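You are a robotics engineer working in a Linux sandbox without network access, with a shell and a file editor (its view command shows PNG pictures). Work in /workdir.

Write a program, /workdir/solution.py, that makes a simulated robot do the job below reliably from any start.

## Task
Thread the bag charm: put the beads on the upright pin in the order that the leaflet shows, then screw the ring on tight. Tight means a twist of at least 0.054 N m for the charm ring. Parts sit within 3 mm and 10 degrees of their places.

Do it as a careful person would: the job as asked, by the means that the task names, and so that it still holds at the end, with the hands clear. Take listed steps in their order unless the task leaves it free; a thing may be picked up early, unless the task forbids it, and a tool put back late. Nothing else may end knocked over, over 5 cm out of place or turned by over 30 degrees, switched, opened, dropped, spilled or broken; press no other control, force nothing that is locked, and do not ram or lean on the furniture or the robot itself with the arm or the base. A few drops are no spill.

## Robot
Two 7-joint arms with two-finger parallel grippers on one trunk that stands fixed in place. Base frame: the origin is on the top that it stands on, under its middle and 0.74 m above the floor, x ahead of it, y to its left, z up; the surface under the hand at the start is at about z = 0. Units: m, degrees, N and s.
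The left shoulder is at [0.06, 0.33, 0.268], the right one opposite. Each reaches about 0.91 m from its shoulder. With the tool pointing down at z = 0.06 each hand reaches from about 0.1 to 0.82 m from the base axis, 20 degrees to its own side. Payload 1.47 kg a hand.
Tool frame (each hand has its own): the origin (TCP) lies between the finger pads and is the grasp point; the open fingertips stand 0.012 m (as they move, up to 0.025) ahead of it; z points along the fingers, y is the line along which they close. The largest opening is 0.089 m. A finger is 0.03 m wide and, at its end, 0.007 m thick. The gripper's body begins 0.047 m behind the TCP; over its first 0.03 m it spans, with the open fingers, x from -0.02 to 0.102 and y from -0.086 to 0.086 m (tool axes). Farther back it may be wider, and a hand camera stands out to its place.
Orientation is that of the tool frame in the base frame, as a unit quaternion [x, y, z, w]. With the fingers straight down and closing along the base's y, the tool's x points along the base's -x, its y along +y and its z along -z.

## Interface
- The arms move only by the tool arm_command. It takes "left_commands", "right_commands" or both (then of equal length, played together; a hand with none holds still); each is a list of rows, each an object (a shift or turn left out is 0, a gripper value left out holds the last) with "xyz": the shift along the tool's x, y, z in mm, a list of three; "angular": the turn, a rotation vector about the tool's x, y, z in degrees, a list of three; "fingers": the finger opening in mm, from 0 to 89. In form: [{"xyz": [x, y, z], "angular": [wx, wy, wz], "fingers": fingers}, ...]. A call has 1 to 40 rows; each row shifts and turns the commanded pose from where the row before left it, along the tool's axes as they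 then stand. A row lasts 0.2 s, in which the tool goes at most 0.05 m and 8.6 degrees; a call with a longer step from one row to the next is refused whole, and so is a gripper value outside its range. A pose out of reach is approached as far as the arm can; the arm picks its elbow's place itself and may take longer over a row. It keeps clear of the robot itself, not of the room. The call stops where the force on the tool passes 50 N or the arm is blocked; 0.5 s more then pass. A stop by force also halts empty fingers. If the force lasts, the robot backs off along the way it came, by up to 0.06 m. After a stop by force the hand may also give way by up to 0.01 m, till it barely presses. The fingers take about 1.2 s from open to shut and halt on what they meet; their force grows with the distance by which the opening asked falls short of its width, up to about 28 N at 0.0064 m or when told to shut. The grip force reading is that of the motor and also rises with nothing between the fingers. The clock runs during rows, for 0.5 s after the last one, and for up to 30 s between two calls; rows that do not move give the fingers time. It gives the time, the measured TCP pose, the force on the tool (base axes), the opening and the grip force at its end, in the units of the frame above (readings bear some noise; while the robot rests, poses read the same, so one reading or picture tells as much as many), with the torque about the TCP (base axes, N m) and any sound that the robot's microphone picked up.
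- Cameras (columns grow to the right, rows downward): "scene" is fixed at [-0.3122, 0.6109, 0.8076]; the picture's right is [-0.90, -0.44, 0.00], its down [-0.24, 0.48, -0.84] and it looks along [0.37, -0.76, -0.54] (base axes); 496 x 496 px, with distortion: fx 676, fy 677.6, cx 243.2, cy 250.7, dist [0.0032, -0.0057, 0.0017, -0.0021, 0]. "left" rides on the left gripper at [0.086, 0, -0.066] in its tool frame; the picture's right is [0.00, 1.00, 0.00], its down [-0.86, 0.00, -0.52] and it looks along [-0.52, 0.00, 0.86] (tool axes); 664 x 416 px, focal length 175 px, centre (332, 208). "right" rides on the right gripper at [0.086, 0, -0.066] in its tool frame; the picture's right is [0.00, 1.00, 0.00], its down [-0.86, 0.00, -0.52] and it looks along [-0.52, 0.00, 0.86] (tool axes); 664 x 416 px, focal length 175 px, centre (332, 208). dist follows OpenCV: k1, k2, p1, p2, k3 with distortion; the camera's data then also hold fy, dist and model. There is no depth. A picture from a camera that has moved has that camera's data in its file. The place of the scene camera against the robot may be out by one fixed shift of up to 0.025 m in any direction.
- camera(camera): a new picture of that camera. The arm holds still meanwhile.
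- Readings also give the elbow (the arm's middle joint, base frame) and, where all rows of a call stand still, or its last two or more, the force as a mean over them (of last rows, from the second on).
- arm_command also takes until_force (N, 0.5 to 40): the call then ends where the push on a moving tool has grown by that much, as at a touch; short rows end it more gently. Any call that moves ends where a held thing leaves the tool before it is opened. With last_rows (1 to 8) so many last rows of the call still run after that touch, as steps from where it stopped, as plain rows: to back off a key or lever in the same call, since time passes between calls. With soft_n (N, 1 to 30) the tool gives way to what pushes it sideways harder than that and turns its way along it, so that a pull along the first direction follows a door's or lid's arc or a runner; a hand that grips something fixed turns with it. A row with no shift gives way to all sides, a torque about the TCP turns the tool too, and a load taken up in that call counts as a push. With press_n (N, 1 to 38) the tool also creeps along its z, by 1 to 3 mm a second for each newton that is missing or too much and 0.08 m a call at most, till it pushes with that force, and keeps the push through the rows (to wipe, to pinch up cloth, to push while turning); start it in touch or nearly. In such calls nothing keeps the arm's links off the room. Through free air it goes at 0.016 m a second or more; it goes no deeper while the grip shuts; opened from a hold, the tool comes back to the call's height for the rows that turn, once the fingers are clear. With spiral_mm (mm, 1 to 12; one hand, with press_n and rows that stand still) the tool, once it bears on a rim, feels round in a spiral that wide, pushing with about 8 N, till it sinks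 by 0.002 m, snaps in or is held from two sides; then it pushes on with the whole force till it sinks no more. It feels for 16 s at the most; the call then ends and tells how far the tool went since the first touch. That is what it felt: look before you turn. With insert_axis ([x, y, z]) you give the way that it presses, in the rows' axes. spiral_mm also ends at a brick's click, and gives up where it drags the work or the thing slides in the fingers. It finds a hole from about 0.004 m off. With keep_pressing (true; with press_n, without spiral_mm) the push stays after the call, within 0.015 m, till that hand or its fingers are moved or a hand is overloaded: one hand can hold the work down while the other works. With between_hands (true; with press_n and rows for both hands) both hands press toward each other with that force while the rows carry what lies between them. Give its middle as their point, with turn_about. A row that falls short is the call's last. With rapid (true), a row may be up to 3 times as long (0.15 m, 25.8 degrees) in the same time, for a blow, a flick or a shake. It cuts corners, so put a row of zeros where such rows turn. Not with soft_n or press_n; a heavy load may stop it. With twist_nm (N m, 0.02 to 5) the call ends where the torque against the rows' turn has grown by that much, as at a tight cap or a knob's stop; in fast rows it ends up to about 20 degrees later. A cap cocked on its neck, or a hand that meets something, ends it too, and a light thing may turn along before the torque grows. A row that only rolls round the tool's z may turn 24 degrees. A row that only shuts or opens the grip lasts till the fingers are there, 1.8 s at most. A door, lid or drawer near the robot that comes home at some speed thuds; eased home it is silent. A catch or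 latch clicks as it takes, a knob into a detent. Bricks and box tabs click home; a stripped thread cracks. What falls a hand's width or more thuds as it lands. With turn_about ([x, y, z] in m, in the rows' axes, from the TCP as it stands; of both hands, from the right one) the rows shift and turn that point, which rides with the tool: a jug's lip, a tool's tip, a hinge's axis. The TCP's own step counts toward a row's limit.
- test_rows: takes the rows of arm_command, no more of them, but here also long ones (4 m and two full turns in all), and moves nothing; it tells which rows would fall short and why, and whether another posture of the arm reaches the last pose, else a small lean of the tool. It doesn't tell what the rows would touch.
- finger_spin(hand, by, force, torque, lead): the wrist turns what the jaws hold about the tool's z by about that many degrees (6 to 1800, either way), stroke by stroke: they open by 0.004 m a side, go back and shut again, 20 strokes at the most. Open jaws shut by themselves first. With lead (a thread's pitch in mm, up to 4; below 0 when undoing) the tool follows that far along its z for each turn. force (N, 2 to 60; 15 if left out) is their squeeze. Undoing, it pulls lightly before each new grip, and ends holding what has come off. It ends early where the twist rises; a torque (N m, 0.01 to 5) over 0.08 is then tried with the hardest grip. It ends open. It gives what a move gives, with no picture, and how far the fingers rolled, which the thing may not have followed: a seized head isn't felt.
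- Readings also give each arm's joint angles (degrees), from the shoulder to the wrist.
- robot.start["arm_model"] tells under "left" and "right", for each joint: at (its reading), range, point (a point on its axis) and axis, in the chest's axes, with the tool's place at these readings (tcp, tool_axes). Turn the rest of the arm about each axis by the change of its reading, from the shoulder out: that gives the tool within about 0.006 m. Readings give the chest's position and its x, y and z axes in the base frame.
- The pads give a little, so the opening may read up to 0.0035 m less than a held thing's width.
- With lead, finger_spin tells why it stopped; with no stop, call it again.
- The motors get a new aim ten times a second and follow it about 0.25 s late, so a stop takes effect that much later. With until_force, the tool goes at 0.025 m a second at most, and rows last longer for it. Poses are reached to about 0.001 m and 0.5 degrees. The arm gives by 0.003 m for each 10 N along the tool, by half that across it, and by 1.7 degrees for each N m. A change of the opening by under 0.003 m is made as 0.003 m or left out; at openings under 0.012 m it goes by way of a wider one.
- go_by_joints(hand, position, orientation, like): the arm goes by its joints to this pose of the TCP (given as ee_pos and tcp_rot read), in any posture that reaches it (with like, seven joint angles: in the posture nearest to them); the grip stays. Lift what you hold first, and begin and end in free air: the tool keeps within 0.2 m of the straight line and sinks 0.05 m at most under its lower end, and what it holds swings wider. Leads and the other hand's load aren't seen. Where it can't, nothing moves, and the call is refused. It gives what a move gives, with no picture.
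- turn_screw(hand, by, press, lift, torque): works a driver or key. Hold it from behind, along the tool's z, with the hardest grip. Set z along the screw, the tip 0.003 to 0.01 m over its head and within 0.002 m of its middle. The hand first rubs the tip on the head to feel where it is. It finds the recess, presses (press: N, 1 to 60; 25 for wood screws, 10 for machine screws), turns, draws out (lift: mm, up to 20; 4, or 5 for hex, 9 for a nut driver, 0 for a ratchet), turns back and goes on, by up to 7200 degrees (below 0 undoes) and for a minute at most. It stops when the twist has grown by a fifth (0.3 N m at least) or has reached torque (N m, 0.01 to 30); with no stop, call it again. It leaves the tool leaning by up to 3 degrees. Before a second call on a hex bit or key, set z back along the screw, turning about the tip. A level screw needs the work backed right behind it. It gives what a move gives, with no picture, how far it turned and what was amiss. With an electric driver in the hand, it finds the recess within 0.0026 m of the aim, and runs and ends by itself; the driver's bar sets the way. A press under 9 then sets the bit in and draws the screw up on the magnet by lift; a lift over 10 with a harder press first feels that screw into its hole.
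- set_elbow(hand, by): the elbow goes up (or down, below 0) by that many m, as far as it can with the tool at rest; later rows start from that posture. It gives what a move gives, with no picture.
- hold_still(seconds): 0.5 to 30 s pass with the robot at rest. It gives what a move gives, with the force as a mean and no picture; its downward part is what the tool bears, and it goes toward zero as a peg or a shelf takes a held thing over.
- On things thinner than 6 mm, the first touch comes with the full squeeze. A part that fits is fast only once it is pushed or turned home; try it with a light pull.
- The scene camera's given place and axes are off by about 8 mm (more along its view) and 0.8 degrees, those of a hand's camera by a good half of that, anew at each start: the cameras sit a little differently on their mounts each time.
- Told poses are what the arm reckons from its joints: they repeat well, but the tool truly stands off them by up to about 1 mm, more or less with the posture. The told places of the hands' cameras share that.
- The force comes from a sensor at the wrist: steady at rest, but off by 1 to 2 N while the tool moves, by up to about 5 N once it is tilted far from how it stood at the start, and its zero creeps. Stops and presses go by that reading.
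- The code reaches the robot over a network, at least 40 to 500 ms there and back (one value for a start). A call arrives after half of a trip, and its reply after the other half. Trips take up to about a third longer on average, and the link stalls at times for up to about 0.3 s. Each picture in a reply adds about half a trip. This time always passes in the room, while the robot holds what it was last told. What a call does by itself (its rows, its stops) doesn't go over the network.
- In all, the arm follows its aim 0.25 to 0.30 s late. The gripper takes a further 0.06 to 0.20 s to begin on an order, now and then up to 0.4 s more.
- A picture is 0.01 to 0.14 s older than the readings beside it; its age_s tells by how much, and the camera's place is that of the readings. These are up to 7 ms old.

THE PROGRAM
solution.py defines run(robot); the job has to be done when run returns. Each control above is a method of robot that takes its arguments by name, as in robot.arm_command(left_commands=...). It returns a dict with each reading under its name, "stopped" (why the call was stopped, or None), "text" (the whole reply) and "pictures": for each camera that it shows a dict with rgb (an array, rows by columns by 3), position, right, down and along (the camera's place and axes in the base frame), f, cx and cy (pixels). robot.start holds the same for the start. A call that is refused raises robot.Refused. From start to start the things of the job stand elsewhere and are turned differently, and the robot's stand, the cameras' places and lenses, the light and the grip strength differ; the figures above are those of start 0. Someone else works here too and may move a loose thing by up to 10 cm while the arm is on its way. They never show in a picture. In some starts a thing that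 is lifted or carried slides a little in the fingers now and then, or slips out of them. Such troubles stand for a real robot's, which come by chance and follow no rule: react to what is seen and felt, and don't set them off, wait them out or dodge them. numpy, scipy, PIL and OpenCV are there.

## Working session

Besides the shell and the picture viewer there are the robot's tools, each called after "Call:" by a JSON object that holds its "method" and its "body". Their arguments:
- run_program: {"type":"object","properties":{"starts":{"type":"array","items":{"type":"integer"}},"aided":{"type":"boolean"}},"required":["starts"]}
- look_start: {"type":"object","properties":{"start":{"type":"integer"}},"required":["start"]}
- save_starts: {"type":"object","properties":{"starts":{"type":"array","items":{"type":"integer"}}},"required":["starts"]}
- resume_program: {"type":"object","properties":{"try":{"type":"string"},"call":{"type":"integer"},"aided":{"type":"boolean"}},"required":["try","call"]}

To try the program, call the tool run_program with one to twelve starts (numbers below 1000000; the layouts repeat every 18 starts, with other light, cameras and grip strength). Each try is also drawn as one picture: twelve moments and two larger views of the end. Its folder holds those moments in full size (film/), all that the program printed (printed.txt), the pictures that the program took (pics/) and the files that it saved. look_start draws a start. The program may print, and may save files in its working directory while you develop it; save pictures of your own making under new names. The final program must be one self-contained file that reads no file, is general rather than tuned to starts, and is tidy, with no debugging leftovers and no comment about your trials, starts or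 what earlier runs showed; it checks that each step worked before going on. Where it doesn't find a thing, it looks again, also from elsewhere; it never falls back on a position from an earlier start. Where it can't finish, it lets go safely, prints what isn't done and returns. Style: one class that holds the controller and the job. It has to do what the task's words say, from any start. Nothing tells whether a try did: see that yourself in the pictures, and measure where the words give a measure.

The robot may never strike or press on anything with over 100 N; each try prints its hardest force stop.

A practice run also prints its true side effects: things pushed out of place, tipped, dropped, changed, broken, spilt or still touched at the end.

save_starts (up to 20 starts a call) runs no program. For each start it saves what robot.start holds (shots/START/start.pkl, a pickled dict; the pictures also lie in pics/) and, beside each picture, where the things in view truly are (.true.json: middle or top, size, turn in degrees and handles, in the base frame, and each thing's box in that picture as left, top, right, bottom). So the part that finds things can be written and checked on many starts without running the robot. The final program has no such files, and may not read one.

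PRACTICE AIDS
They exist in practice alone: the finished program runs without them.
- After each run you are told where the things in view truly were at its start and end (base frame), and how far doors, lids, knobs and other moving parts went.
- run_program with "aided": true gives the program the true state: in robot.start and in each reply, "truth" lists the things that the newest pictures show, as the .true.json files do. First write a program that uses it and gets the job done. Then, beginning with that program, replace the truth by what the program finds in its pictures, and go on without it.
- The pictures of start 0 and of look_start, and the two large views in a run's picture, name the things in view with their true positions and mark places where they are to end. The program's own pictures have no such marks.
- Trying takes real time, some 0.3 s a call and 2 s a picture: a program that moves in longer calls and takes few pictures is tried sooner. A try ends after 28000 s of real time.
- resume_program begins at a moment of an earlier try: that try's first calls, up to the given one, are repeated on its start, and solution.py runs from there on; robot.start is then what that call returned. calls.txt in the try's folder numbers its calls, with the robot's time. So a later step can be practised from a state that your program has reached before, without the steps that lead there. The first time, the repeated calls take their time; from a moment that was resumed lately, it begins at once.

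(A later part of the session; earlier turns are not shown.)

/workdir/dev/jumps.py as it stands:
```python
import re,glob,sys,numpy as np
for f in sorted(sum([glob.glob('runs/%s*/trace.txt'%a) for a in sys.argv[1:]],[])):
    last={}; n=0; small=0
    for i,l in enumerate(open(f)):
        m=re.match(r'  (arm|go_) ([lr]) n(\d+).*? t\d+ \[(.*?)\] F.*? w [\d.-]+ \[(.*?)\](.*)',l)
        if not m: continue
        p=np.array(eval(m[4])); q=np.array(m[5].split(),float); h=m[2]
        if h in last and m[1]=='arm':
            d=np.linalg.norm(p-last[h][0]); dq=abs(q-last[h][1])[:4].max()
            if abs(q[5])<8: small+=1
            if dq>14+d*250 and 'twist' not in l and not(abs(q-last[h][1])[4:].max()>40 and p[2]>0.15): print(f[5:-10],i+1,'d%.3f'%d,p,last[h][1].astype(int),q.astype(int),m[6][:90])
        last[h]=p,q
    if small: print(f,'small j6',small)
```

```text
truly, at the start (base frame, m): gold flat bead middle [0.198, -0.139, 0.01], turned -100.0 degrees; teal round bead middle [0.112, -0.414, 0.013], turned -100.0 degrees; white round bead middle [0.134, -0.132, 0.013], turned -100.0 degrees; pink square bead middle [0.192, -0.44, 0.013], turned -84.0 degrees; purple round bead middle [0.092, -0.187, 0.013], turned -97.0 degrees; white round bead middle [0.145, -0.384, 0.013], turned -81.0 degrees; red round bead middle [0.197, -0.194, 0.013], turned -122.0 degrees; gold flat bead middle [0.109, -0.452, 0.01], turned -96.0 degrees; charm ring middle [0.187, -0.395, 0.022], turned -83.0 degrees; bag charm leaflet middle [0.438, -0.247, 0.133], turned -103.0 degrees; pink gift box right front ear middle [0.047, -0.776, 0.002], turned to -0.0 degrees (shut 90.0, open 0.0); pink gift box wall top middle [0.156, -0.743, 0.002], turned to -0.0 degrees (shut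 90.0, open 0.0); pink gift box inner wall middle [0.156, -0.713, 0.002], turned to -0.0 degrees (shut 90.0, open 0.0); powder compact middle [0.086, -0.62, 0.009], turned -90.0 degrees; pink gift box front wall middle [0.156, -0.774, 0.002], turned to -0.0 degrees (shut 90.0, open 0.0); pink gift box right side middle [0.047, -0.868, 0.002], turned to -0.0 degrees (shut 90.0, open 0.0)
truly, at the end (base frame, m): gold flat bead middle [0.176, -0.29, 0.128], turned -56.0 degrees; teal round bead middle [0.176, -0.29, 0.048], turned -64.0 degrees; white round bead middle [0.176, -0.29, 0.062], turned -60.0 degrees; pink square bead middle [0.176, -0.289, 0.075], turned 2.0 degrees; purple round bead middle [0.176, -0.29, 0.089], turned -49.0 degrees; white round bead middle [0.176, -0.29, 0.103], turned -34.0 degrees; red round bead middle [0.176, -0.29, 0.117], turned -96.0 degrees; gold flat bead middle [0.176, -0.29, 0.037], turned -64.0 degrees; charm ring middle [0.176, -0.29, 0.15], turned 6.0 degrees; charm pin middle [0.176, -0.29, 0.073], turned -91.0 degrees; black round bead middle [0.156, -0.19, 0.013], turned -90.0 degrees; yellow square bead middle [0.156, -0.44, 0.013], turned -90.0 degrees; bag charm leaflet middle [0.438, -0.247, 0.133], turned -103.0 degrees; mascara carton middle [0.206, -0.62, 0.009], turned -87.0 degrees; powder compact middle [0.086, -0.62, 0.009], turned -90.0 degrees
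truly, parts that move: pink gift box right front ear turns from 90 (shut) to 0 (open) degrees: -0 at the start, -0 to -0 on the way, -0 at the end; pink gift box wall top turns from 90 (shut) to 0 (open) degrees: -0 at the start, -0 to -0 on the way, -0 at the end; pink gift box inner wall turns from 90 (shut) to 0 (open) degrees: -0 at the start, -0 to -0 on the way, -0 at the end; pink gift box front wall turns from 90 (shut) to 0 (open) degrees: -0 at the start, -0 to -0 on the way, -0 at the end; pink gift box right side turns from 90 (shut) to 0 (open) degrees: -0 at the start, -0 to -0 on the way, -0 at the end; pink gift box left front ear turns from 90 (shut) to 0 (open) degrees: -0 at the start, -0 to -0 on the way, -0 at the end
3 looks True 11 parts
[no white m2 t0/0] [search gold 4] gold r 1 ; teal r 1 ; white l 1 ; [no pink TRIED m1 t0/0] [slid -2.4] pink r 1 ; purple l 1 ; [no gold m1 t0/0] white r 1 ; red l 1 ; gold l 1 ; ring r 1 ; s16:0.08 s17:0.13 Done: the beads are on the pin, and the ring bore a twist of 0.13 N m.
DONE 999.2 wall 2106 cpu 51

start 54: the program ran to its end; ended at 963 s after 451 calls; force stops 0; side effects: none; picture: runs/035_start54/film.png
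truly, at the start (base frame, m): gold flat bead middle [0.217, -0.149, 0.01], turned -92.0 degrees; teal round bead middle [0.117, -0.395, 0.013], turned -93.0 degrees; white round bead middle [0.161, -0.132, 0.013], turned -87.0 degrees; pink square bead middle [0.216, -0.449, 0.013], turned -86.0 degrees; purple round bead middle [0.096, -0.154, 0.013], turned -117.0 degrees; white round bead middle [0.153, -0.41, 0.013], turned -89.0 degrees; red round bead middle [0.192, -0.203, 0.013], turned -90.0 degrees; gold flat bead middle [0.119, -0.446, 0.01], turned -70.0 degrees; charm ring middle [0.202, -0.399, 0.022], turned -103.0 degrees; pink gift box right front ear middle [0.047, -0.776, 0.002], turned to -0.0 degrees (shut 90.0, open 0.0); pink gift box wall top middle [0.156, -0.743, 0.002], turned to -0.0 degrees (shut 90.0, open 0.0); pink gift box inner wall middle [0.156, -0.713, 0.002], turned to -0.0 degrees (shut 90.0, open 0.0); powder compact middle [0.086, -0.62, 0.009], turned -90.0 degrees; pink gift box front wall middle [0.156, -0.774, 0.002], turned to -0.0 degrees (shut 90.0, open 0.0); pink gift box right side middle [0.047, -0.868, 0.002], turned to -0.0 degrees (shut 90.0, open 0.0); mascara carton middle [0.206, -0.62, 0.009], turned -87.0 degrees
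truly, at the end (base frame, m): gold flat bead middle [0.176, -0.291, 0.037], turned -66.0 degrees; teal round bead middle [0.176, -0.291, 0.048], turned -66.0 degrees; white round bead middle [0.176, -0.29, 0.062], turned -74.0 degrees; pink square bead middle [0.177, -0.29, 0.075], turned 0.0 degrees; purple round bead middle [0.176, -0.29, 0.089], turned -97.0 degrees; white round bead middle [0.176, -0.29, 0.103], turned -52.0 degrees; red round bead middle [0.176, -0.29, 0.117], turned -85.0 degrees; gold flat bead middle [0.176, -0.29, 0.128], turned -50.0 degrees; charm ring middle [0.176, -0.29, 0.15], turned -19.0 degrees; charm pin middle [0.176, -0.29, 0.073], turned -91.0 degrees; black round bead middle [0.156, -0.19, 0.013], turned -90.0 degrees; bag charm leaflet middle [0.419, -0.29, 0.133], turned -90.0 degrees; yellow square bead middle [0.156, -0.44, 0.013], turned -90.0 degrees; mascara carton middle [0.206, -0.62, 0.009], turned -87.0 degrees; powder compact middle [0.086, -0.62, 0.009], turned -90.0 degrees
truly, parts that move: pink gift box right front ear turns from 90 (shut) to 0 (open) degrees: -0 at the start, -0 to -0 on the way, -0 at the end; pink gift box wall top turns from 90 (shut) to 0 (open) degrees: -0 at the start, -0 to -0 on the way, -0 at the end; pink gift box inner wall turns from 90 (shut) to 0 (open) degrees: -0 at the start, -0 to -0 on the way, -0 at the end; pink gift box front wall turns from 90 (shut) to 0 (open) degrees: -0 at the start, -0 to -0 on the way, -0 at the end; pink gift box right side turns from 90 (shut) to 0 (open) degrees: -0 at the start, -0 to -0 on the way, -0 at the end; pink gift box left front ear turns from 90 (shut) to 0 (open) degrees: -0 at the start, -0 to -0 on the way, -0 at the end
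3 looks True 11 parts
gold r 1 ; teal r 1 ; [no white TRIED m1 t0/0] [no white m0 t0/?] white l 1 ; pink r 1 ; purple l 1 ; white r 1 ; red l 1 ; gold r 1 ; ring r 1 ; s17:0.07 s18:0.10 s19:0.14 Done: the beads are on the pin, and the ring bore a twist of 0.14 N m.
DONE 962.4 wall 2148 cpu 42

start 55: the program ran to its end; ended at 991 s after 453 calls; force stops 0; side effects: none; picture: runs/035_start55/film.png
truly, at the start (base frame, m): gold flat bead middle [0.447, 0.186, 0.01], turned 63.0 degrees; teal round bead middle [0.633, 0.342, 0.013], turned 51.0 degrees; white round bead middle [0.398, 0.214, 0.013], turned 59.0 degrees; pink square bead middle [0.587, 0.468, 0.013], turned 44.0 degrees; purple round bead middle [0.486, 0.218, 0.013], turned 45.0 degrees; white round bead middle [0.603, 0.394, 0.013], turned 45.0 degrees; red round bead middle [0.398, 0.274, 0.013], turned 49.0 degrees; gold flat bead middle [0.65, 0.382, 0.01], turned 47.0 degrees; charm ring middle [0.56, 0.412, 0.022], turned 43.0 degrees; bag charm leaflet middle [0.334, 0.491, 0.133], turned 40.0 degrees; charm pin middle [0.504, 0.33, 0.073], turned 45.0 degrees; yellow square bead middle [0.624, 0.422, 0.013], turned 45.0 degrees; black round bead middle [0.448, 0.245, 0.013], turned 45.0 degrees
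truly, at the end (base frame, m): gold flat bead middle [0.505, 0.33, 0.037], turned 73.0 degrees; teal round bead middle [0.504, 0.331, 0.048], turned 1.0 degrees; white round bead middle [0.505, 0.33, 0.062], turned 135.0 degrees; pink square bead middle [0.504, 0.33, 0.075], turned 44.0 degrees; purple round bead middle [0.504, 0.33, 0.089], turned 58.0 degrees; white round bead middle [0.505, 0.33, 0.103], turned 43.0 degrees; red round bead middle [0.504, 0.33, 0.117], turned 64.0 degrees; gold flat bead middle [0.504, 0.33, 0.128], turned 67.0 degrees; charm ring middle [0.504, 0.33, 0.15], turned 58.0 degrees; charm pin middle [0.504, 0.33, 0.073], turned 44.0 degrees; black round bead middle [0.448, 0.245, 0.013], turned 45.0 degrees; bag charm leaflet middle [0.334, 0.491, 0.133], turned 40.0 degrees; yellow square bead middle [0.624, 0.422, 0.013], turned 45.0 degrees; nail buffer block middle [0.338, -0.083, 0.045], turned 45.0 degrees; pink polish bottle middle [0.288, -0.132, 0.035], turned 45.0 degrees; mascara carton middle [0.716, 0.585, 0.009], turned 48.0 degrees
truly, parts that move: pink gift box inner wall turns from 90 (shut) to 0 (open) degrees: -0 at the start, -0 to -0 on the way, -0 at the end
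3 looks True 11 parts
[no gold TRIED m2 t0/0] [no gold m0 t0/?] gold r 1 ; teal l 1 ; white l 1 ; pink l 1 ; purple l 1 ; white l 1 ; red r 1 ; gold l 1 ; [no ring m1 t0/0] ring l 1 ; s17:0.07 s18:0.08 s19:0.12 Done: the beads are on the pin, and the ring bore a twist of 0.12 N m.
DONE 990.6 wall 1801 cpu 47

start 56: the program ran to its end; ended at 974 s after 448 calls; force stops 0; side effects: none; picture: runs/035_start56/film.png
truly, at the start (base frame, m): gold flat bead middle [0.196, -0.136, 0.01], turned -89.0 degrees; teal round bead middle [0.121, -0.396, 0.013], turned -89.0 degrees; white round bead middle [0.115, -0.149, 0.013], turned -91.0 degrees; pink square bead middle [0.187, -0.448, 0.013], turned -89.0 degrees; white round bead middle [0.159, -0.402, 0.013], turned -92.0 degrees; red round bead middle [0.188, -0.191, 0.013], turned -87.0 degrees; gold flat bead middle [0.099, -0.435, 0.01], turned -95.0 degrees; charm ring middle [0.199, -0.382, 0.022], turned -63.0 degrees; pink gift box right front ear middle [0.047, -0.776, 0.002], turned to -0.0 degrees (shut 90.0, open 0.0); powder compact middle [0.086, -0.62, 0.009], turned -90.0 degrees; pink gift box wall top middle [0.156, -0.743, 0.002], turned to -0.0 degrees (shut 90.0, open 0.0); pink gift box inner wall middle [0.156, -0.713, 0.002], turned to -0.0 degrees (shut 90.0, open 0.0); pink gift box front wall middle [0.156, -0.774, 0.002], turned to -0.0 degrees (shut 90.0, open 0.0); pink gift box right side middle [0.047, -0.868, 0.002], turned to -0.0 degrees (shut 90.0, open 0.0); mascara carton middle [0.206, -0.62, 0.009], turned -87.0 degrees; pink gift box middle [0.156, -0.868, 0.002], turned -180.0 degrees
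truly, at the end (base frame, m): gold flat bead middle [0.176, -0.29, 0.037], turned -68.0 degrees; teal round bead middle [0.176, -0.29, 0.048], turned -68.0 degrees; white round bead middle [0.176, -0.289, 0.062], turned -104.0 degrees; pink square bead middle [0.176, -0.29, 0.075], turned -1.0 degrees; purple round bead middle [0.176, -0.289, 0.089], turned -21.0 degrees; white round bead middle [0.176, -0.289, 0.103], turned -57.0 degrees; red round bead middle [0.176, -0.289, 0.117], turned -91.0 degrees; gold flat bead middle [0.176, -0.289, 0.128], turned -78.0 degrees; charm ring middle [0.176, -0.29, 0.15], turned -18.0 degrees; charm pin middle [0.176, -0.29, 0.073], turned -91.0 degrees; black round bead middle [0.156, -0.19, 0.013], turned -90.0 degrees; bag charm leaflet middle [0.404, -0.261, 0.133], turned -77.0 degrees; yellow square bead middle [0.156, -0.44, 0.013], turned -90.0 degrees; mascara carton middle [0.206, -0.62, 0.009], turned -87.0 degrees; powder compact middle [0.086, -0.62, 0.009], turned -90.0 degrees
truly, parts that move: pink gift box right front ear turns from 90 (shut) to 0 (open) degrees: -0 at the start, -0 to -0 on the way, -0 at the end; pink gift box wall top turns from 90 (shut) to 0 (open) degrees: -0 at the start, -0 to -0 on the way, -0 at the end; pink gift box inner wall turns from 90 (shut) to 0 (open) degrees: -0 at the start, -0 to -0 on the way, -0 at the end; pink gift box front wall turns from 90 (shut) to 0 (open) degrees: -0 at the start, -0 to -0 on the way, -0 at the end; pink gift box right side turns from 90 (shut) to 0 (open) degrees: -0 at the start, -0 to -0 on the way, -0 at the end; pink gift box left front ear turns from 90 (shut) to 0 (open) degrees: -0 at the start, -0 to -0 on the way, -0 at the end
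3 looks True 11 parts
[slid 2.4] gold r 1 ; [no teal m2 t0/0] teal r 1 ; white r 1 ; pink r 1 ; purple l 1 ; white r 1 ; red r 2 ; gold r 1 ; ring r 1 ; s18:0.08 s19:0.14 Done: the beads are on the pin, and the ring bore a twist of 0.14 N m.
DONE 973.9 wall 2158 cpu 40

start 57: the program ran to its end; ended at 893 s after 428 calls; force stops 0; side effects: none; picture: runs/035_start57/film.png
truly, at the start (base frame, m): gold flat bead middle [0.214, -0.131, 0.01], turned -91.0 degrees; teal round bead middle [0.096, -0.41, 0.013], turned -90.0 degrees; white round bead middle [0.144, -0.142, 0.013], turned -86.0 degrees; pink square bead middle [0.217, -0.426, 0.013], turned -94.0 degrees; purple round bead middle [0.119, -0.199, 0.013], turned -75.0 degrees; white round bead middle [0.146, -0.39, 0.013], turned -98.0 degrees; red round bead middle [0.202, -0.166, 0.013], turned -89.0 degrees; gold flat bead middle [0.126, -0.424, 0.01], turned -94.0 degrees; charm ring middle [0.194, -0.382, 0.022], turned -73.0 degrees; bag charm leaflet middle [0.4, -0.178, 0.133], turned -71.0 degrees; pink gift box right front ear middle [0.047, -0.776, 0.002], turned to -0.0 degrees (shut 90.0, open 0.0); powder compact middle [0.086, -0.62, 0.009], turned -90.0 degrees; pink gift box wall top middle [0.156, -0.743, 0.002], turned to -0.0 degrees (shut 90.0, open 0.0); pink gift box inner wall middle [0.156, -0.713, 0.002], turned to -0.0 degrees (shut 90.0, open 0.0); pink gift box front wall middle [0.156, -0.774, 0.002], turned to -0.0 degrees (shut 90.0, open 0.0); pink gift box right side middle [0.047, -0.868, 0.002], turned to -0.0 degrees (shut 90.0, open 0.0)
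truly, at the end (base frame, m): gold flat bead middle [0.176, -0.291, 0.037], turned -119.0 degrees; teal round bead middle [0.176, -0.291, 0.048], turned -54.0 degrees; white round bead middle [0.176, -0.291, 0.062], turned -83.0 degrees; pink square bead middle [0.176, -0.29, 0.075], turned -2.0 degrees; purple round bead middle [0.176, -0.291, 0.089], turned -85.0 degrees; white round bead middle [0.176, -0.291, 0.103], turned -75.0 degrees; red round bead middle [0.176, -0.291, 0.117], turned -83.0 degrees; gold flat bead middle [0.176, -0.291, 0.128], turned -30.0 degrees; charm ring middle [0.176, -0.29, 0.15], turned -19.0 degrees; charm pin middle [0.176, -0.29, 0.073], turned -91.0 degrees; black round bead middle [0.156, -0.19, 0.013], turned -90.0 degrees; yellow square bead middle [0.156, -0.44, 0.013], turned -90.0 degrees; bag charm leaflet middle [0.4, -0.178, 0.133], turned -71.0 degrees; mascara carton middle [0.206, -0.62, 0.009], turned -87.0 degrees; powder compact middle [0.086, -0.62, 0.009], turned -90.0 degrees
truly, parts that move: pink gift box right front ear turns from 90 (shut) to 0 (open) degrees: -0 at the start, -0 to -0 on the way, -0 at the end; pink gift box wall top turns from 90 (shut) to 0 (open) degrees: -0 at the start, -0 to -0 on the way, -0 at the end; pink gift box inner wall turns from 90 (shut) to 0 (open) degrees: -0 at the start, -0 to -0 on the way, -0 at the end; pink gift box front wall turns from 90 (shut) to 0 (open) degrees: -0 at the start, -0 to -0 on the way, -0 at the end; pink gift box right side turns from 90 (shut) to 0 (open) degrees: -0 at the start, -0 to -0 on the way, -0 at the end; pink gift box left front ear turns from 90 (shut) to 0 (open) degrees: -0 at the start, -0 to -0 on the way, -0 at the end
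3 looks True 11 parts
gold l 1 ; teal r 1 ; white r 1 ; pink r 1 ; purple r 1 ; white r 1 ; red r 1 ; gold r 1 ; ring r 1 ; s17:0.08 s18:0.08 s19:0.11 Done: the beads are on the pin, and the ring bore a twist of 0.11 N m.
DONE 892.7 wall 1810 cpu 36

start 58: the program ran to its end; ended at 1083 s after 454 calls; force stops 0; side effects: none; picture: runs/035_start58/film.png
truly, at the start (base frame, m): gold flat bead middle [0.203, -0.149, 0.01], turned -84.0 degrees; teal round bead middle [0.096, -0.419, 0.013], turned -66.0 degrees; white round bead middle [0.135, -0.132, 0.013], turned -80.0 degrees; pink square bead middle [0.186, -0.454, 0.013], turned -89.0 degrees; purple round bead middle [0.093, -0.183, 0.013], turned -100.0 degrees; white round bead middle [0.145, -0.405, 0.013], turned -76.0 degrees; red round bead middle [0.201, -0.198, 0.013], turned -111.0 degrees; gold flat bead middle [0.113, -0.453, 0.01], turned -85.0 degrees; charm ring middle [0.21, -0.405, 0.022], turned -103.0 degrees; pink gift box right front ear middle [0.047, -0.776, 0.002], turned to -0.0 degrees (shut 90.0, open 0.0); pink gift box wall top middle [0.156, -0.743, 0.002], turned to -0.0 degrees (shut 90.0, open 0.0); pink gift box inner wall middle [0.156, -0.713, 0.002], turned to -0.0 degrees (shut 90.0, open 0.0); powder compact middle [0.086, -0.62, 0.009], turned -90.0 degrees; pink gift box front wall middle [0.156, -0.774, 0.002], turned to -0.0 degrees (shut 90.0, open 0.0); pink gift box right side middle [0.047, -0.868, 0.002], turned to -0.0 degrees (shut 90.0, open 0.0); pink gift box middle [0.156, -0.868, 0.002], turned 180.0 degrees
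truly, at the end (base frame, m): gold flat bead middle [0.176, -0.29, 0.037], turned -113.0 degrees; teal round bead middle [0.175, -0.29, 0.048], turned 85.0 degrees; white round bead middle [0.176, -0.289, 0.062], turned -56.0 degrees; pink square bead middle [0.177, -0.29, 0.075], turned 89.0 degrees; purple round bead middle [0.176, -0.29, 0.089], turned -28.0 degrees; white round bead middle [0.176, -0.29, 0.103], turned -41.0 degrees; red round bead middle [0.176, -0.29, 0.117], turned -126.0 degrees; gold flat bead middle [0.176, -0.29, 0.128], turned -67.0 degrees; charm ring middle [0.176, -0.29, 0.15], turned 71.0 degrees; charm pin middle [0.176, -0.29, 0.073], turned -91.0 degrees; bag charm leaflet middle [0.353, -0.212, 0.133], turned -89.0 degrees; black round bead middle [0.156, -0.19, 0.013], turned -90.0 degrees; yellow square bead middle [0.156, -0.44, 0.013], turned -90.0 degrees; mascara carton middle [0.206, -0.62, 0.009], turned -87.0 degrees; powder compact middle [0.086, -0.62, 0.009], turned -90.0 degrees; pink gift box inner wall middle [0.156, -0.713, 0.002], turned to -0.0 degrees (shut 90.0, open 0.0)
truly, parts that move: pink gift box right front ear turns from 90 (shut) to 0 (open) degrees: -0 at the start, -0 to -0 on the way, -0 at the end; pink gift box wall top turns from 90 (shut) to 0 (open) degrees: -0 at the start, -0 to -0 on the way, -0 at the end; pink gift box inner wall turns from 90 (shut) to 0 (open) degrees: -0 at the start, -0 to -0 on the way, -0 at the end; pink gift box front wall turns from 90 (shut) to 0 (open) degrees: -0 at the start, -0 to -0 on the way, -0 at the end; pink gift box right side turns from 90 (shut) to 0 (open) degrees: -0 at the start, -0 to -0 on the way, -0 at the end; pink gift box left front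 ear turns from 90 (shut) to 0 (open) degrees: -0 at the start, -0 to -0 on the way, -0 at the end
3 looks True 11 parts
gold l 1 ; teal r 1 ; white l 1 ; pink r 1 ; purple l 1 ; white r 1 ; red l 1 ; gold r 1 ; ring r 1 ; s16:0.06 s17:0.09 s18:0.14 Done: the beads are on the pin, and the ring bore a twist of 0.14 N m.
DONE 1082.6 wall 2316 cpu 39

start 59: the program ran to its end; ended at 992 s after 434 calls; force stops 0; side effects: none; picture: runs/035_start59/film.png
truly, at the start (base frame, m): gold flat bead middle [0.197, -0.134, 0.01], turned -91.0 degrees; teal round bead middle [0.096, -0.406, 0.013], turned -81.0 degrees; pink square bead middle [0.192, -0.447, 0.013], turned -90.0 degrees; white round bead middle [0.164, -0.396, 0.013], turned -84.0 degrees; red round bead middle [0.2, -0.169, 0.013], turned -92.0 degrees; gold flat bead middle [0.107, -0.448, 0.01], turned -91.0 degrees; charm ring middle [0.203, -0.407, 0.022], turned -93.0 degrees; bag charm leaflet middle [0.367, -0.265, 0.133], turned -87.0 degrees; pink gift box right front ear middle [0.047, -0.776, 0.002], turned to -0.0 degrees (shut 90.0, open 0.0); powder compact middle [0.086, -0.62, 0.009], turned -90.0 degrees; pink gift box wall top middle [0.156, -0.743, 0.002], turned to -0.0 degrees (shut 90.0, open 0.0); pink gift box inner wall middle [0.156, -0.713, 0.002], turned to -0.0 degrees (shut 90.0, open 0.0); pink gift box front wall middle [0.156, -0.774, 0.002], turned to -0.0 degrees (shut 90.0, open 0.0); pink gift box right side middle [0.047, -0.868, 0.002], turned to -0.0 degrees (shut 90.0, open 0.0); mascara carton middle [0.206, -0.62, 0.009], turned -87.0 degrees; pink gift box middle [0.156, -0.868, 0.002], turned -180.0 degrees
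truly, at the end (base frame, m): gold flat bead middle [0.177, -0.29, 0.037], turned -89.0 degrees; teal round bead middle [0.176, -0.29, 0.048], turned -73.0 degrees; white round bead middle [0.176, -0.29, 0.062], turned -104.0 degrees; pink square bead middle [0.177, -0.289, 0.075], turned 89.0 degrees; purple round bead middle [0.177, -0.29, 0.089], turned -38.0 degrees; white round bead middle [0.177, -0.29, 0.103], turned -40.0 degrees; red round bead middle [0.177, -0.29, 0.117], turned -109.0 degrees; gold flat bead middle [0.177, -0.29, 0.128], turned -62.0 degrees; charm ring middle [0.176, -0.29, 0.15], turned 71.0 degrees; charm pin middle [0.176, -0.29, 0.073], turned -91.0 degrees; bag charm leaflet middle [0.367, -0.265, 0.133], turned -87.0 degrees; black round bead middle [0.156, -0.19, 0.013], turned -90.0 degrees; yellow square bead middle [0.156, -0.44, 0.013], turned -90.0 degrees; mascara carton middle [0.206, -0.62, 0.009], turned -87.0 degrees; powder compact middle [0.086, -0.62, 0.009], turned -90.0 degrees
truly, parts that move: pink gift box right front ear turns from 90 (shut) to 0 (open) degrees: -0 at the start, -0 to -0 on the way, -0 at the end; pink gift box wall top turns from 90 (shut) to 0 (open) degrees: -0 at the start, -0 to -0 on the way, -0 at the end; pink gift box inner wall turns from 90 (shut) to 0 (open) degrees: -0 at the start, -0 to -0 on the way, -0 at the end; pink gift box front wall turns from 90 (shut) to 0 (open) degrees: -0 at the start, -0 to -0 on the way, -0 at the end; pink gift box right side turns from 90 (shut) to 0 (open) degrees: -0 at the start, -0 to -0 on the way, -0 at the end; pink gift box left front ear turns from 90 (shut) to 0 (open) degrees: -0 at the start, -0 to -0 on the way, -0 at the end
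3 looks True 11 parts
gold r 1 ; teal r 1 ; white l 1 ; [no pink m1 t0/0] pink r 1 ; purple l 1 ; white r 1 ; red l 1 ; gold r 1 ; ring r 1 ; s16:0.09 s17:0.11 Done: the beads are on the pin, and the ring bore a twist of 0.11 N m.
DONE 992.0 wall 1879 cpu 41

start 60: the program ran to its end; ended at 1120 s after 500 calls; force stops 0; side effects: none; picture: runs/035_start60/film.png
truly, at the start (base frame, m): gold flat bead middle [0.19, -0.141, 0.01], turned -55.0 degrees; teal round bead middle [0.12, -0.415, 0.013], turned -101.0 degrees; white round bead middle [0.13, -0.128, 0.013], turned -92.0 degrees; pink square bead middle [0.191, -0.43, 0.013], turned -93.0 degrees; purple round bead middle [0.111, -0.17, 0.013], turned -96.0 degrees; white round bead middle [0.156, -0.39, 0.013], turned -90.0 degrees; red round bead middle [0.206, -0.19, 0.013], turned -90.0 degrees; gold flat bead middle [0.126, -0.452, 0.01], turned -92.0 degrees; charm ring middle [0.197, -0.393, 0.022], turned -99.0 degrees; bag charm leaflet middle [0.382, -0.234, 0.133], turned -106.0 degrees; pink gift box right front ear middle [0.047, -0.776, 0.002], turned to -0.0 degrees (shut 90.0, open 0.0); pink gift box wall top middle [0.156, -0.743, 0.002], turned to -0.0 degrees (shut 90.0, open 0.0); powder compact middle [0.086, -0.62, 0.009], turned -90.0 degrees; pink gift box inner wall middle [0.156, -0.713, 0.002], turned to -0.0 degrees (shut 90.0, open 0.0); pink gift box front wall middle [0.156, -0.774, 0.002], turned to -0.0 degrees (shut 90.0, open 0.0); pink gift box right side middle [0.047, -0.868, 0.002], turned to -0.0 degrees (shut 90.0, open 0.0)
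truly, at the end (base frame, m): gold flat bead middle [0.176, -0.29, 0.128], turned -46.0 degrees; teal round bead middle [0.176, -0.289, 0.048], turned 43.0 degrees; white round bead middle [0.176, -0.289, 0.062], turned -65.0 degrees; pink square bead middle [0.177, -0.29, 0.075], turned 92.0 degrees; purple round bead middle [0.176, -0.29, 0.089], turned -82.0 degrees; white round bead middle [0.176, -0.29, 0.103], turned 71.0 degrees; red round bead middle [0.176, -0.29, 0.117], turned -76.0 degrees; gold flat bead middle [0.176, -0.289, 0.037], turned 27.0 degrees; charm ring middle [0.176, -0.29, 0.15], turned 85.0 degrees; charm pin middle [0.176, -0.29, 0.073], turned -91.0 degrees; black round bead middle [0.156, -0.19, 0.013], turned -90.0 degrees; bag charm leaflet middle [0.382, -0.234, 0.133], turned -106.0 degrees; yellow square bead middle [0.156, -0.44, 0.013], turned -90.0 degrees; mascara carton middle [0.206, -0.62, 0.009], turned -87.0 degrees; powder compact middle [0.086, -0.62, 0.009], turned -90.0 degrees
truly, parts that move: pink gift box right front ear turns from 90 (shut) to 0 (open) degrees: -0 at the start, -0 to -0 on the way, -0 at the end; pink gift box wall top turns from 90 (shut) to 0 (open) degrees: -0 at the start, -0 to -0 on the way, -0 at the end; pink gift box inner wall turns from 90 (shut) to 0 (open) degrees: -0 at the start, -0 to -0 on the way, -0 at the end; pink gift box front wall turns from 90 (shut) to 0 (open) degrees: -0 at the start, -0 to -0 on the way, -0 at the end; pink gift box right side turns from 90 (shut) to 0 (open) degrees: -0 at the start, -0 to -0 on the way, -0 at the end; pink gift box left front ear turns from 90 (shut) to 0 (open) degrees: -0 at the start, -0 to -0 on the way, -0 at the end
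3 looks True 11 parts
[no teal m1 t0/0] [search gold 4] gold r 1 ; [no gold m2 t0/0] teal r 1 ; white l 1 ; pink r 1 ; purple l 1 ; white r 1 ; red l 1 ; gold l 1 ; ring r 1 ; s16:0.08 s17:0.15 Done: the beads are on the pin, and the ring bore a twist of 0.15 N m.
DONE 1119.6 wall 2289 cpu 53

start 61: the program ran to its end; ended at 1110 s after 448 calls; force stops 0; side effects: none; picture: runs/035_start61/film.png
truly, at the start (base frame, m): gold flat bead middle [0.191, -0.138, 0.01], turned -89.0 degrees; teal round bead middle [0.124, -0.398, 0.013], turned -85.0 degrees; white round bead middle [0.116, -0.154, 0.013], turned -85.0 degrees; pink square bead middle [0.214, -0.44, 0.013], turned -78.0 degrees; purple round bead middle [0.116, -0.193, 0.013], turned -95.0 degrees; white round bead middle [0.161, -0.38, 0.013], turned -99.0 degrees; red round bead middle [0.191, -0.189, 0.013], turned -90.0 degrees; gold flat bead middle [0.112, -0.434, 0.01], turned -114.0 degrees; charm ring middle [0.199, -0.381, 0.022], turned -79.0 degrees; pink gift box right front ear middle [0.047, -0.776, 0.002], turned to -0.0 degrees (shut 90.0, open 0.0); pink gift box wall top middle [0.156, -0.743, 0.002], turned to -0.0 degrees (shut 90.0, open 0.0); pink gift box inner wall middle [0.156, -0.713, 0.002], turned to -0.0 degrees (shut 90.0, open 0.0); powder compact middle [0.086, -0.62, 0.009], turned -90.0 degrees; pink gift box front wall middle [0.156, -0.774, 0.002], turned to -0.0 degrees (shut 90.0, open 0.0); pink gift box right side middle [0.047, -0.868, 0.002], turned to -0.0 degrees (shut 90.0, open 0.0); pink gift box middle [0.156, -0.868, 0.002], turned 180.0 degrees
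truly, at the end (base frame, m): teal round bead middle [0.176, -0.289, 0.048], turned -100.0 degrees; white round bead middle [0.176, -0.29, 0.062], turned -112.0 degrees; pink square bead middle [0.176, -0.29, 0.075], turned 89.0 degrees; purple round bead middle [0.175, -0.29, 0.089], turned -63.0 degrees; white round bead middle [0.176, -0.29, 0.103], turned -54.0 degrees; red round bead middle [0.176, -0.29, 0.117], turned -135.0 degrees; gold flat bead middle [0.176, -0.29, 0.128], turned -45.0 degrees; charm ring middle [0.176, -0.29, 0.15], turned 80.0 degrees; charm pin middle [0.176, -0.29, 0.073], turned -91.0 degrees; bag charm leaflet middle [0.351, -0.198, 0.133], turned -86.0 degrees; black round bead middle [0.156, -0.19, 0.013], turned -90.0 degrees; yellow square bead middle [0.156, -0.44, 0.013], turned -90.0 degrees; mascara carton middle [0.206, -0.62, 0.009], turned -87.0 degrees; powder compact middle [0.086, -0.62, 0.009], turned -90.0 degrees
truly, parts that move: pink gift box right front ear turns from 90 (shut) to 0 (open) degrees: -0 at the start, -0 to -0 on the way, -0 at the end; pink gift box wall top turns from 90 (shut) to 0 (open) degrees: -0 at the start, -0 to -0 on the way, -0 at the end; pink gift box inner wall turns from 90 (shut) to 0 (open) degrees: -0 at the start, -0 to -0 on the way, -0 at the end; pink gift box front wall turns from 90 (shut) to 0 (open) degrees: -0 at the start, -0 to -0 on the way, -0 at the end; pink gift box right side turns from 90 (shut) to 0 (open) degrees: -0 at the start, -0 to -0 on the way, -0 at the end; pink gift box left front ear turns from 90 (shut) to 0 (open) degrees: -0 at the start, -0 to -0 on the way, -0 at the end
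3 looks True 11 parts
gold r 1 ; teal r 1 ; white r 1 ; pink r 1 ; purple l 1 ; white r 1 ; red l 1 ; gold r 1 ; ring r 1 ; s16:0.06 s17:0.09 s18:0.20 Done: the beads are on the pin, and the ring bore a twist of 0.20 N m.
DONE 1109.0 wall 1984 cpu 40
```

```bash
cd /workdir; python dev/jumps.py 035 | grep -v "d0.00\|small" | cut -c1-200; grep -c "leant\|REFUSED\|blocked" runs/035_*/trace.txt; grep -n "STROKE\|^GO.*sweep" runs/035_start50/trace.txt | cut -d: -f2- | tr '\n' ' ' | cut -c1-1500; echo; grep -n "def find_parts" -B2 -A48 src/c_see.py
```

```text
runs/035_start50/trace.txt:0
runs/035_start51/trace.txt:0
runs/035_start52/trace.txt:0
runs/035_start53/trace.txt:0
runs/035_start54/trace.txt:0
runs/035_start55/trace.txt:0
runs/035_start56/trace.txt:0
runs/035_start57/trace.txt:0
runs/035_start58/trace.txt:0
runs/035_start59/trace.txt:0
runs/035_start60/trace.txt:1
runs/035_start61/trace.txt:1
GO right {'heading': 60.0, 'lean': -26.0, 'sweep': 90.0, 'cost': 1.04} 4.4s STROKE -120 0.014 STROKE -15 -0.002 STROKE -30 -0.021 STROKE -96 -0.0 STROKE -120 0.009 STROKE -30 0.017 STROKE -107 0.001 STROKE -120 -0.017 STROKE 18 0.0 STROKE -10 -0.001 STROKE -30 0.003 STROKE -120 -0.001 STROKE -12 -0.001 STROKE -30 -0.012 STROKE -97 0.01 STROKE -120 0.01 STROKE -29 0.002 STROKE -90 0.02 STROKE -120 -0.001 STROKE -29 -0.009 STROKE -105 0.011 STROKE -120 0.008 STROKE -16 -0.012 STROKE -30 0.022 STROKE -90 -0.011 STROKE -120 0.01 STROKE -8 -0.009 STROKE -16 0.06 GO right {'heading': -16.292, 'lean': -26.0, 'sweep': 30.0, 'cost': 1.04} 1.2s STROKE -30 0.1 

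393-                and np.isfinite(self.sample(view["blank"], self.pixels(view, around))).all())
394-
395:    def find_parts(self, view, middle):
396-        """The parts that a view shows within 0.25 m of the middle."""
397-        steps = np.arange(-290, 291) / 1000
398-        grid = middle * [1, 1, 0] + np.stack(np.meshgrid(steps, steps, [MAT_TOP + MAP_LIFT]), -1)[:, :, 0]
399-        flat, found = self.layers(self.colours_at(view, grid)), []
400-        for row, column, patch, kinds in self.blobs(flat):
401-            foot = self.foot_under(view, grid[row, column], MAP_LIFT)
402-            if self.shows(view, foot, 0.008):
403-                found.append(self.match(view, patch, foot, kinds))
404-        for row, column, clearness in self.white_rounds(flat):
405-            foot = self.foot_under(view, grid[row, column], MAP_LIFT)
406-            if (clearness > 0.72 or foot[2] < MAT_TOP / 2) and self.shows(view, foot, 0.008):
407-                found.append(dict(kind="white", tilt=0, yaw=0, at=foot, likeness=0.87 + clearness / 15, lead=0.01))
408-        farthest = max(0.3, np.linalg.norm((middle - self.pin)[:2]) + 0.12)
409-        found = [self.judge(view, part) for part in found
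410-                 if 0.011 < np.linalg.norm((part["at"] - self.pin)[:2]) < farthest]
411-        found = [part for part in found if part["likeness"] > (0.85 if part["at"][2] > MAT_TOP / 2 else 0.9)]
412-        found.sort(key=lambda part: -part["likeness"])
413-        return [part for i, part in enumerate(found)
414-                if all(np.linalg.norm(part["at"] - better["at"]) > 0.011 for better in found[:i])]
415-
416-    @staticmethod
417-    def cut_out(window, inside, outside):
418-        """The blob in the middle of a window, scaled from the level outside it to the level inside."""
419-        patch = np.clip((window - outside) / (inside - outside), 0, 1.2)
420-        blobs, _ = ndimage.label(cv2.GaussianBlur(patch, (0, 0), 1.5) > 0.35)
421-        own = blobs == np.bincount(blobs[35:46, 35:46].ravel(), minlength=2)[1:].argmax() + 1
422-        patch = patch * ndimage.binary_dilation(ndimage.binary_fill_holes(own), iterations=3) + 1e-6
423-        return cv2.GaussianBlur(np.float32(patch), (0, 0), 0.8)
424-
425-    def slopes(self, view, points):
426-        """The edges met along the last axis of a grid of points STRIP_STEP apart, by colour, from -1 to 1."""
427-        shades = np.log(self.colours_at(view, points))
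428-        return np.tanh(np.nan_to_num(ndimage.gaussian_filter1d(shades, 1.5, axis=-2, order=1)) / 0.04)
429-
430-    def pin_offset(self, view):
431-        """The level direction across a view of the pin, how far along it the pin's end stands, and how surely.
432-
433-        The end, with a bead close under it, is the line about which the view is most like its mirror image.
434-        """
435-        across = self.level(self.bearing(self.pin - view["position"]) + 90)
436-        up, out = STRIP_STEP * np.mgrid[-110:20:3, -80:81][..., None]
437-        edges = ndimage.gaussian_filter1d(self.slopes(view, self.pin + up * UP + out * across), 2, axis=0)
438-        columns = np.arange(-30, 31)
439-        reach = 45 if self.stack_top > PIN_TOP - 0.035 else 14
440-        likeness = -np.sum([edges[:, 80 + columns - k] * edges[:, 80 + columns + k] for k in range(2, reach)], 0)
441-        likeness = likeness.mean((0, 2)) * np.exp(-(columns / 45) ** 2)
442-        return across, columns[likeness.argmax()] * STRIP_STEP, likeness.max()
443-
```

```bash
cd /workdir; grep -h "leant\|REFUSED\|blocked" -B1 -A1 runs/035_start6[01]/trace.txt | cut -c1-260; n=$(grep -n "^GO.*sweep" runs/035_start50/trace.txt | head -1 | cut -d: -f1); sed -n "$((n+1)),$((n+36))p" runs/035_start50/trace.txt | cut -c1-230; grep -n "^PUSH" -B75 runs/035_start51/trace.txt | grep "CHOSE\|parts\|LOOK" | cut -c1-200
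```

```text
  go_ r n0  t1091 [0.2507, -0.2466, 0.2746] F [-0.4, 0.2, 0.2] Tz 0.03 w 0.0259 [ 70 -49 -24 143 -22 100  18] 
  REFUSED go_by_joints it found no way there; nothing moved
 plans right [(0.81, [47, -27, -58, 119, 23, 73, -92], 2)]
--
  go_ r n0  t1072 [0.3237, -0.3365, 0.2911] F [0.4, -0.2, 1.0] Tz 0.0 w 0.026 [ 47 -43 -29 136 -24  94  24] 
  REFUSED go_by_joints it found no way there; nothing moved
 plans right [(0.4, [67, -28, -50, 113, -30, 81, 60], 3)]
  arm r n5  t942 [0.1826, -0.2859, 0.223] F [0.2, 0.5, -0.3] Tz 0.03 w 0.0339 [ 18 -48   8 155   0  99 -14] 
  arm r n11 {'until_force': 5} t946 [0.1819, -0.2844, 0.1724] F [-0.1, 0.2, -0.1] Tz 0.03 w 0.0339 [ 18 -46   8 162   1  89 -13] 
  arm r n1  t947 [0.1825, -0.2851, 0.1724] F [-0.1, 0.3, -0.2] Tz 0.04 w 0.0339 [ 18 -46   8 162   0  89 -13] 
  arm r n1 0 t949 [0.1825, -0.2851, 0.1723] F [-0.1, 0.2, -0.3] Tz 0.03 w 0.0217 [ 18 -46   8 162   0  89 -13] 
  arm r n26 {'twist_nm': 0.065} t955 [0.1831, -0.296, 0.173] F [0.9, 1.2, -0.6] Tz 0.09 w 0.0217 [ -6 -51   0 165  11  90  22] 
  arm r n1 34.0 t957 [0.1831, -0.2959, 0.1729] F [1.0, 0.6, -0.6] Tz 0.08 w 0.0343 [ -6 -51   0 165  11  90  22] 
STROKE -120 0.014
  arm r n17  t961 [0.1806, -0.2837, 0.1725] F [0.0, -0.1, -0.4] Tz 0.0 w 0.0343 [ 28 -51  10 164  -4  89 -27] 
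  arm r n1 0 t963 [0.1806, -0.2836, 0.1727] F [0.0, 0.2, 0.5] Tz -0.01 w 0.0035 [ 28 -51  10 164  -4  89 -27] 
  arm r n37 {'twist_nm': 0.065} t974 [0.1833, -0.2909, 0.1726] F [0.5, 0.3, 0.1] Tz 0.05 w 0.0035 [  0 -48   3 163   9  90  14] ['stopped in row 31 (right hand): the torque grew by the amount asked; the commanded pose is now the m
  arm r n2  t976 [0.1833, -0.291, 0.1726] F [0.8, 0.4, -0.6] Tz 0.06 w 0.0035 [  0 -48   3 163   9  90  14] 
  arm r n1 34.0 t978 [0.1833, -0.2909, 0.1725] F [0.9, 0.6, -0.8] Tz 0.06 w 0.0339 [  0 -48   3 163   9  90  14] 
STROKE -15 -0.002
  arm r n1  t979 [0.1832, -0.2919, 0.1726] F [0.8, 0.6, -0.8] Tz 0.07 w 0.0339 [  0 -48   2 163   9  90  14] 
  arm r n1 0 t980 [0.1833, -0.2919, 0.1725] F [0.9, 0.4, -0.6] Tz 0.05 w 0.0035 [  0 -48   2 163   9  90  14] 
  arm r n7 {'twist_nm': 0.065} t984 [0.1829, -0.2946, 0.1726] F [0.3, 1.0, -0.7] Tz 0.06 w 0.0035 [ -6 -52   1 165  11  90  22] 
  arm r n1 34.0 t986 [0.1829, -0.2946, 0.1736] F [1.0, 0.7, -0.9] Tz 0.08 w 0.0339 [ -6 -52   1 165  11  90  23] 
STROKE -30 -0.021
  arm r n17  t990 [0.1806, -0.2836, 0.1718] F [0.0, 0.1, -0.4] Tz 0.0 w 0.0339 [ 28 -50  10 164  -4  89 -27] 
  arm r n1 0 t992 [0.1806, -0.2835, 0.1719] F [0.1, 0.1, -0.3] Tz 0.0 w 0.0217 [ 28 -50  10 164  -4  89 -27] 
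  arm r n36 {'twist_nm': 0.065} t1000 [0.1843, -0.2917, 0.172] F [0.7, 0.8, -0.7] Tz 0.06 w 0.0217 [  3 -47   3 163   7  90   9] ['stopped in row 27 (right hand): the torque grew by the amount asked; the commanded pose is now the 
  arm r n1 34.0 t1002 [0.1844, -0.2917, 0.172] F [0.7, 0.8, -0.6] Tz 0.06 w 0.0343 [  3 -47   3 163   7  90   9] 
STROKE -96 -0.0
  arm r n1  t1003 [0.1838, -0.291, 0.1728] F [0.3, 0.3, -0.7] Tz 0.04 w 0.0343 [  3 -47   3 162   7  90   9] 
  arm r n1 0 t1005 [0.1838, -0.291, 0.1728] F [0.3, 0.3, -0.8] Tz 0.03 w 0.0217 [  3 -47   3 162   7  90   9] 
  arm r n10 {'twist_nm': 0.065} t1010 [0.1828, -0.2933, 0.173] F [1.1, 0.6, -0.2] Tz 0.1 w 0.0217 [ -5 -52   1 165  11  90  23] 
  arm r n1 34.0 t1011 [0.1828, -0.2933, 0.1729] F [1.1, 0.7, -0.5] Tz 0.09 w 0.0343 [ -5 -52   1 165  11  90  23] 
STROKE -120 0.009
  arm r n17  t1016 [0.1802, -0.284, 0.1727] F [0.1, 0.3, -0.3] Tz 0.01 w 0.0343 [ 28 -51  10 165  -4  89 -26] 
  arm r n1 0 t1018 [0.1805, -0.2842, 0.1727] F [0.0, 0.4, 0.1] Tz 0.0 w 0.0035 [ 28 -51  10 164  -4  89 -26] 
  arm r n36 {'twist_nm': 0.065} t1028 [0.1834, -0.2951, 0.1724] F [0.6, 1.7, 0.2] Tz 0.09 w 0.0035 [ -5 -51   0 165  11  90  22] 
  arm r n1 34.0 t1030 [0.1833, -0.2949, 0.1724] F [0.8, 0.7, -0.6] Tz 0.08 w 0.0339 [ -5 -51   0 165  11  90  22] 
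STROKE -30 0.017
  arm r n17  t1034 [0.1806, -0.2839, 0.1724] F [-0.2, 0.0, -0.3] Tz 0.02 w 0.0339 [ 28 -50  10 164  -4  89 -27] 
  arm r n1 0 t1036 [0.1807, -0.2838, 0.1725] F [-0.2, 0.0, -0.1] Tz 0.02 w 0.0217 [ 28 -50  10 164  -4  89 -26] 
  arm r n37 {'twist_nm': 0.065} t1045 [0.1837, -0.2908, 0.1723] F [0.8, 0.4, -0.4] Tz 0.05 w 0.0217 [  1 -48   2 163   8  90  14] ['stopped in row 31 (right hand): the torque grew by the amount asked; the commanded pose is now the
458- CHOSE [ 0.1705 -0.2952  0.03  ] 90 170 {'gold': 1.0}
466- LOOK 27 look_at gold
468-  parts bla rin? gol? yel? gol?/90:170
479- LOOK 28 look_at gold
481-  parts bla? rin? gol? yel? gol?/90:170
490- LOOK 29 look_at gold
492-  parts gol rin bla yel? gol?/90:170
501- LOOK 30 look_at gold
503-  parts yel rin gol bla? gol?/90:170
511- LOOK 31 look_at gold
513-  parts bla yel? rin? gol? gol?/90:170
524- LOOK 32 look_at gold
526-  parts bla? yel? rin? gol? gol?/90:170
```

```bash
cd /workdir; for s in 53 60; do grep -n "CHOSE\|parts\|LOOK" runs/035_start$s/trace.txt | cut -c1-150 | head -24; done; sed -n '/def blobs/,/def shows/p' src/c_see.py | head -150
```

```text
13: LOOK 0 look_at survey
22: LOOK 1 look_at survey
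31: LOOK 2 look_at survey
32:  parts gol red pur whi
33:  parts gol red whi pur bla whi?
34:  parts yel tea gol whi pin rin gol? red? whi? pur? bla?
38: CHOSE [ 0.1977 -0.1401  0.006 ] 0 0 {'gold': 2.9}
48: LOOK 3 pick gold
49:  parts pur red whi bla whi yel? tea? gol? whi? pin? rin?
59: LOOK 4 look_at gold
61:  parts yel pur whi bla red? whi? whi? tea? gol? pin? rin?
72: LOOK 5 look_at gold
74:  parts bla yel? pur? whi? red? whi? whi? tea? gol? pin? rin?
82: LOOK 6 look_at gold
84:  parts yel tea red pur gol rin whi whi bla whi? pin?
92: LOOK 7 look_at gold
94:  parts pur red whi bla whi yel? tea? gol? rin? whi? pin?
97: CHOSE [ 0.1101 -0.4507  0.006 ] 0 0 {'gold': 5.3}
104: LOOK 8 pick gold
105:  parts yel gol tea rin pin whi pur? red? whi? bla? whi?
121: LOOK 9 sight gold
123: LOOK 10 sight gold
145: CHOSE [ 0.1118 -0.4132  0.006 ] 0 0 {'teal': 22.4}
152: LOOK 11 pick teal
13: LOOK 0 look_at survey
22: LOOK 1 look_at survey
31: LOOK 2 look_at survey
32:  parts gol rin red pur whi
33:  parts red gol whi pur bla rin? whi?
34:  parts yel gol tea whi rin pin red? gol? whi? pur? bla?
38: CHOSE [ 0.1887 -0.142   0.006 ] 0 0 {'gold': 2.8}
48: LOOK 3 pick gold
49:  parts red pur bla whi tea yel? gol? tea? whi? rin? pin?
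60: LOOK 4 look_at gold
62:  parts yel rin red pur whi bla whi? tea? gol? tea? pin?
74: LOOK 5 look_at gold
76:  parts red pur tea rin whi bla yel? whi? gol? tea? pin?
87: LOOK 6 look_at gold
89:  parts red pur bla tea whi whi rin yel? gol? tea? pin?
97: LOOK 7 look_at gold
99:  parts yel pur rin tea pin bla whi whi gol red? tea?
102: CHOSE [ 0.125  -0.4522  0.006 ] 0 0 {'gold': 3.9}
112: LOOK 8 pick gold
113:  parts yel tea gol rin whi pin pur? bla? whi? red? tea?
132: LOOK 9 sight gold
134: LOOK 10 sight gold
158: CHOSE [ 0.1897 -0.1409  0.006 ] 0 0 {'gold': 13.2, 'teal': 29.4}
168: LOOK 11 pick teal
    def blobs(self, flat):
        """The bead-sized blobs in a level map: row, column, the blob cut out, and the kinds that it may be."""
        rgb, light, saturation = flat["rgb"], flat["light"], flat["hsv"][..., 1]
        pale, dark = light - 3 * np.maximum(saturation - 0.12, 0), -light - saturation
        gold, *tints = (self.tinted(flat, hue, within, 0.12) * np.sqrt(np.ptp(rgb, axis=2) / 60)
                        for hue, within in ((48, 22), (186, 25), (266, 25), (346, 20)))
        gold = np.where(rgb.min(2) > GLARE, ndimage.grey_closing(gold, 9), gold)
        gold_on_wood = self.tinted(flat, 47, 9, 0.3)
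        maps = [(light, 0.08, 90), (pale, 0.15, 75), (dark, 0.2, 90)]
        maps += [(tint, 0.25, 55) for tint in [gold, gold_on_wood] + tints]
        for shown, least, closed in maps:
            spot = cv2.GaussianBlur(shown, (0, 0), 4) - cv2.GaussianBlur(shown, (0, 0), 8)
            for row, column, inner, rim, outer in self.peaks(spot, least / 2):
                inside, outside = np.percentile(shown[inner], 30), np.percentile(shown[outer], closed)
                if inside - outside > least:
                    kinds = {"black": 0.0} if shown is dark else self.kinds_by_colour(rgb[inner], rgb[rim])
                    window = shown[row - 40:row + 41, column - 40:column + 41]
                    yield row, column, self.cut_out(window, inside, outside), kinds

    def white_rounds(self, flat):
        """Row, column and clearness of the outlines of white beads, which show even on ground as pale as they are."""
        rgb, light, saturation = flat["rgb"], flat["light"], flat["hsv"][..., 1]
        slope = ndimage.gaussian_filter(light, 1, order=(0, 1)) + 1j * ndimage.gaussian_filter(light, 1, order=(1, 0))
        edges = slope ** 2 / (abs(slope) ** 2 + 0.012 ** 2)
        cells = np.add.outer(1j * np.arange(-11, 12), np.arange(-11, 12))
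        band = np.exp(-(abs(cells) - 8.2) ** 2)
        circle = band / band.sum() * np.exp(2j * np.angle(cells))
        roundness = cv2.filter2D(edges.real, -1, circle.real) + cv2.filter2D(edges.imag, -1, circle.imag)
        for row, column, inner, rim, outer in self.peaks(roundness, 0.6):
            if (np.median(saturation[inner]) < 0.11 and self.goldness(rgb[inner], rgb[rim]) < -0.04
                    and np.median(light[inner]) > np.median(light[outer]) - 0.05):
                yield row, column, roundness[row, column]

    def peaks(self, spot, least):
        """Row and column of the peaks of a level map, and the cells on a bead there, on its rim and round it."""
        tops, circle = (spot == ndimage.maximum_filter(spot, 15)) & (spot > least), self.level(np.arange(0, 360, 18))
        for cell in np.argwhere(tops[40:-40, 40:-40]) + 40:
            yield *cell, *(tuple(np.rint(cell + radius * circle[:, :2]).astype(int).T) for radius in (4.7, 7.4, 12))

    def foot_under(self, view, point, height):
        """The foot of a part which the view shows at this point of the level map, `height` over that foot."""
        ray = point - view["position"]
        feet = [point + ray * (top + height - point[2]) / ray[2] - height * UP for top in (BLOCK_TOP, MAT_TOP, 0.0)]
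        return next(foot for foot in feet if self.ground_at(foot) > foot[2] - 0.001)

    def shows(self, view, foot, radius):
```

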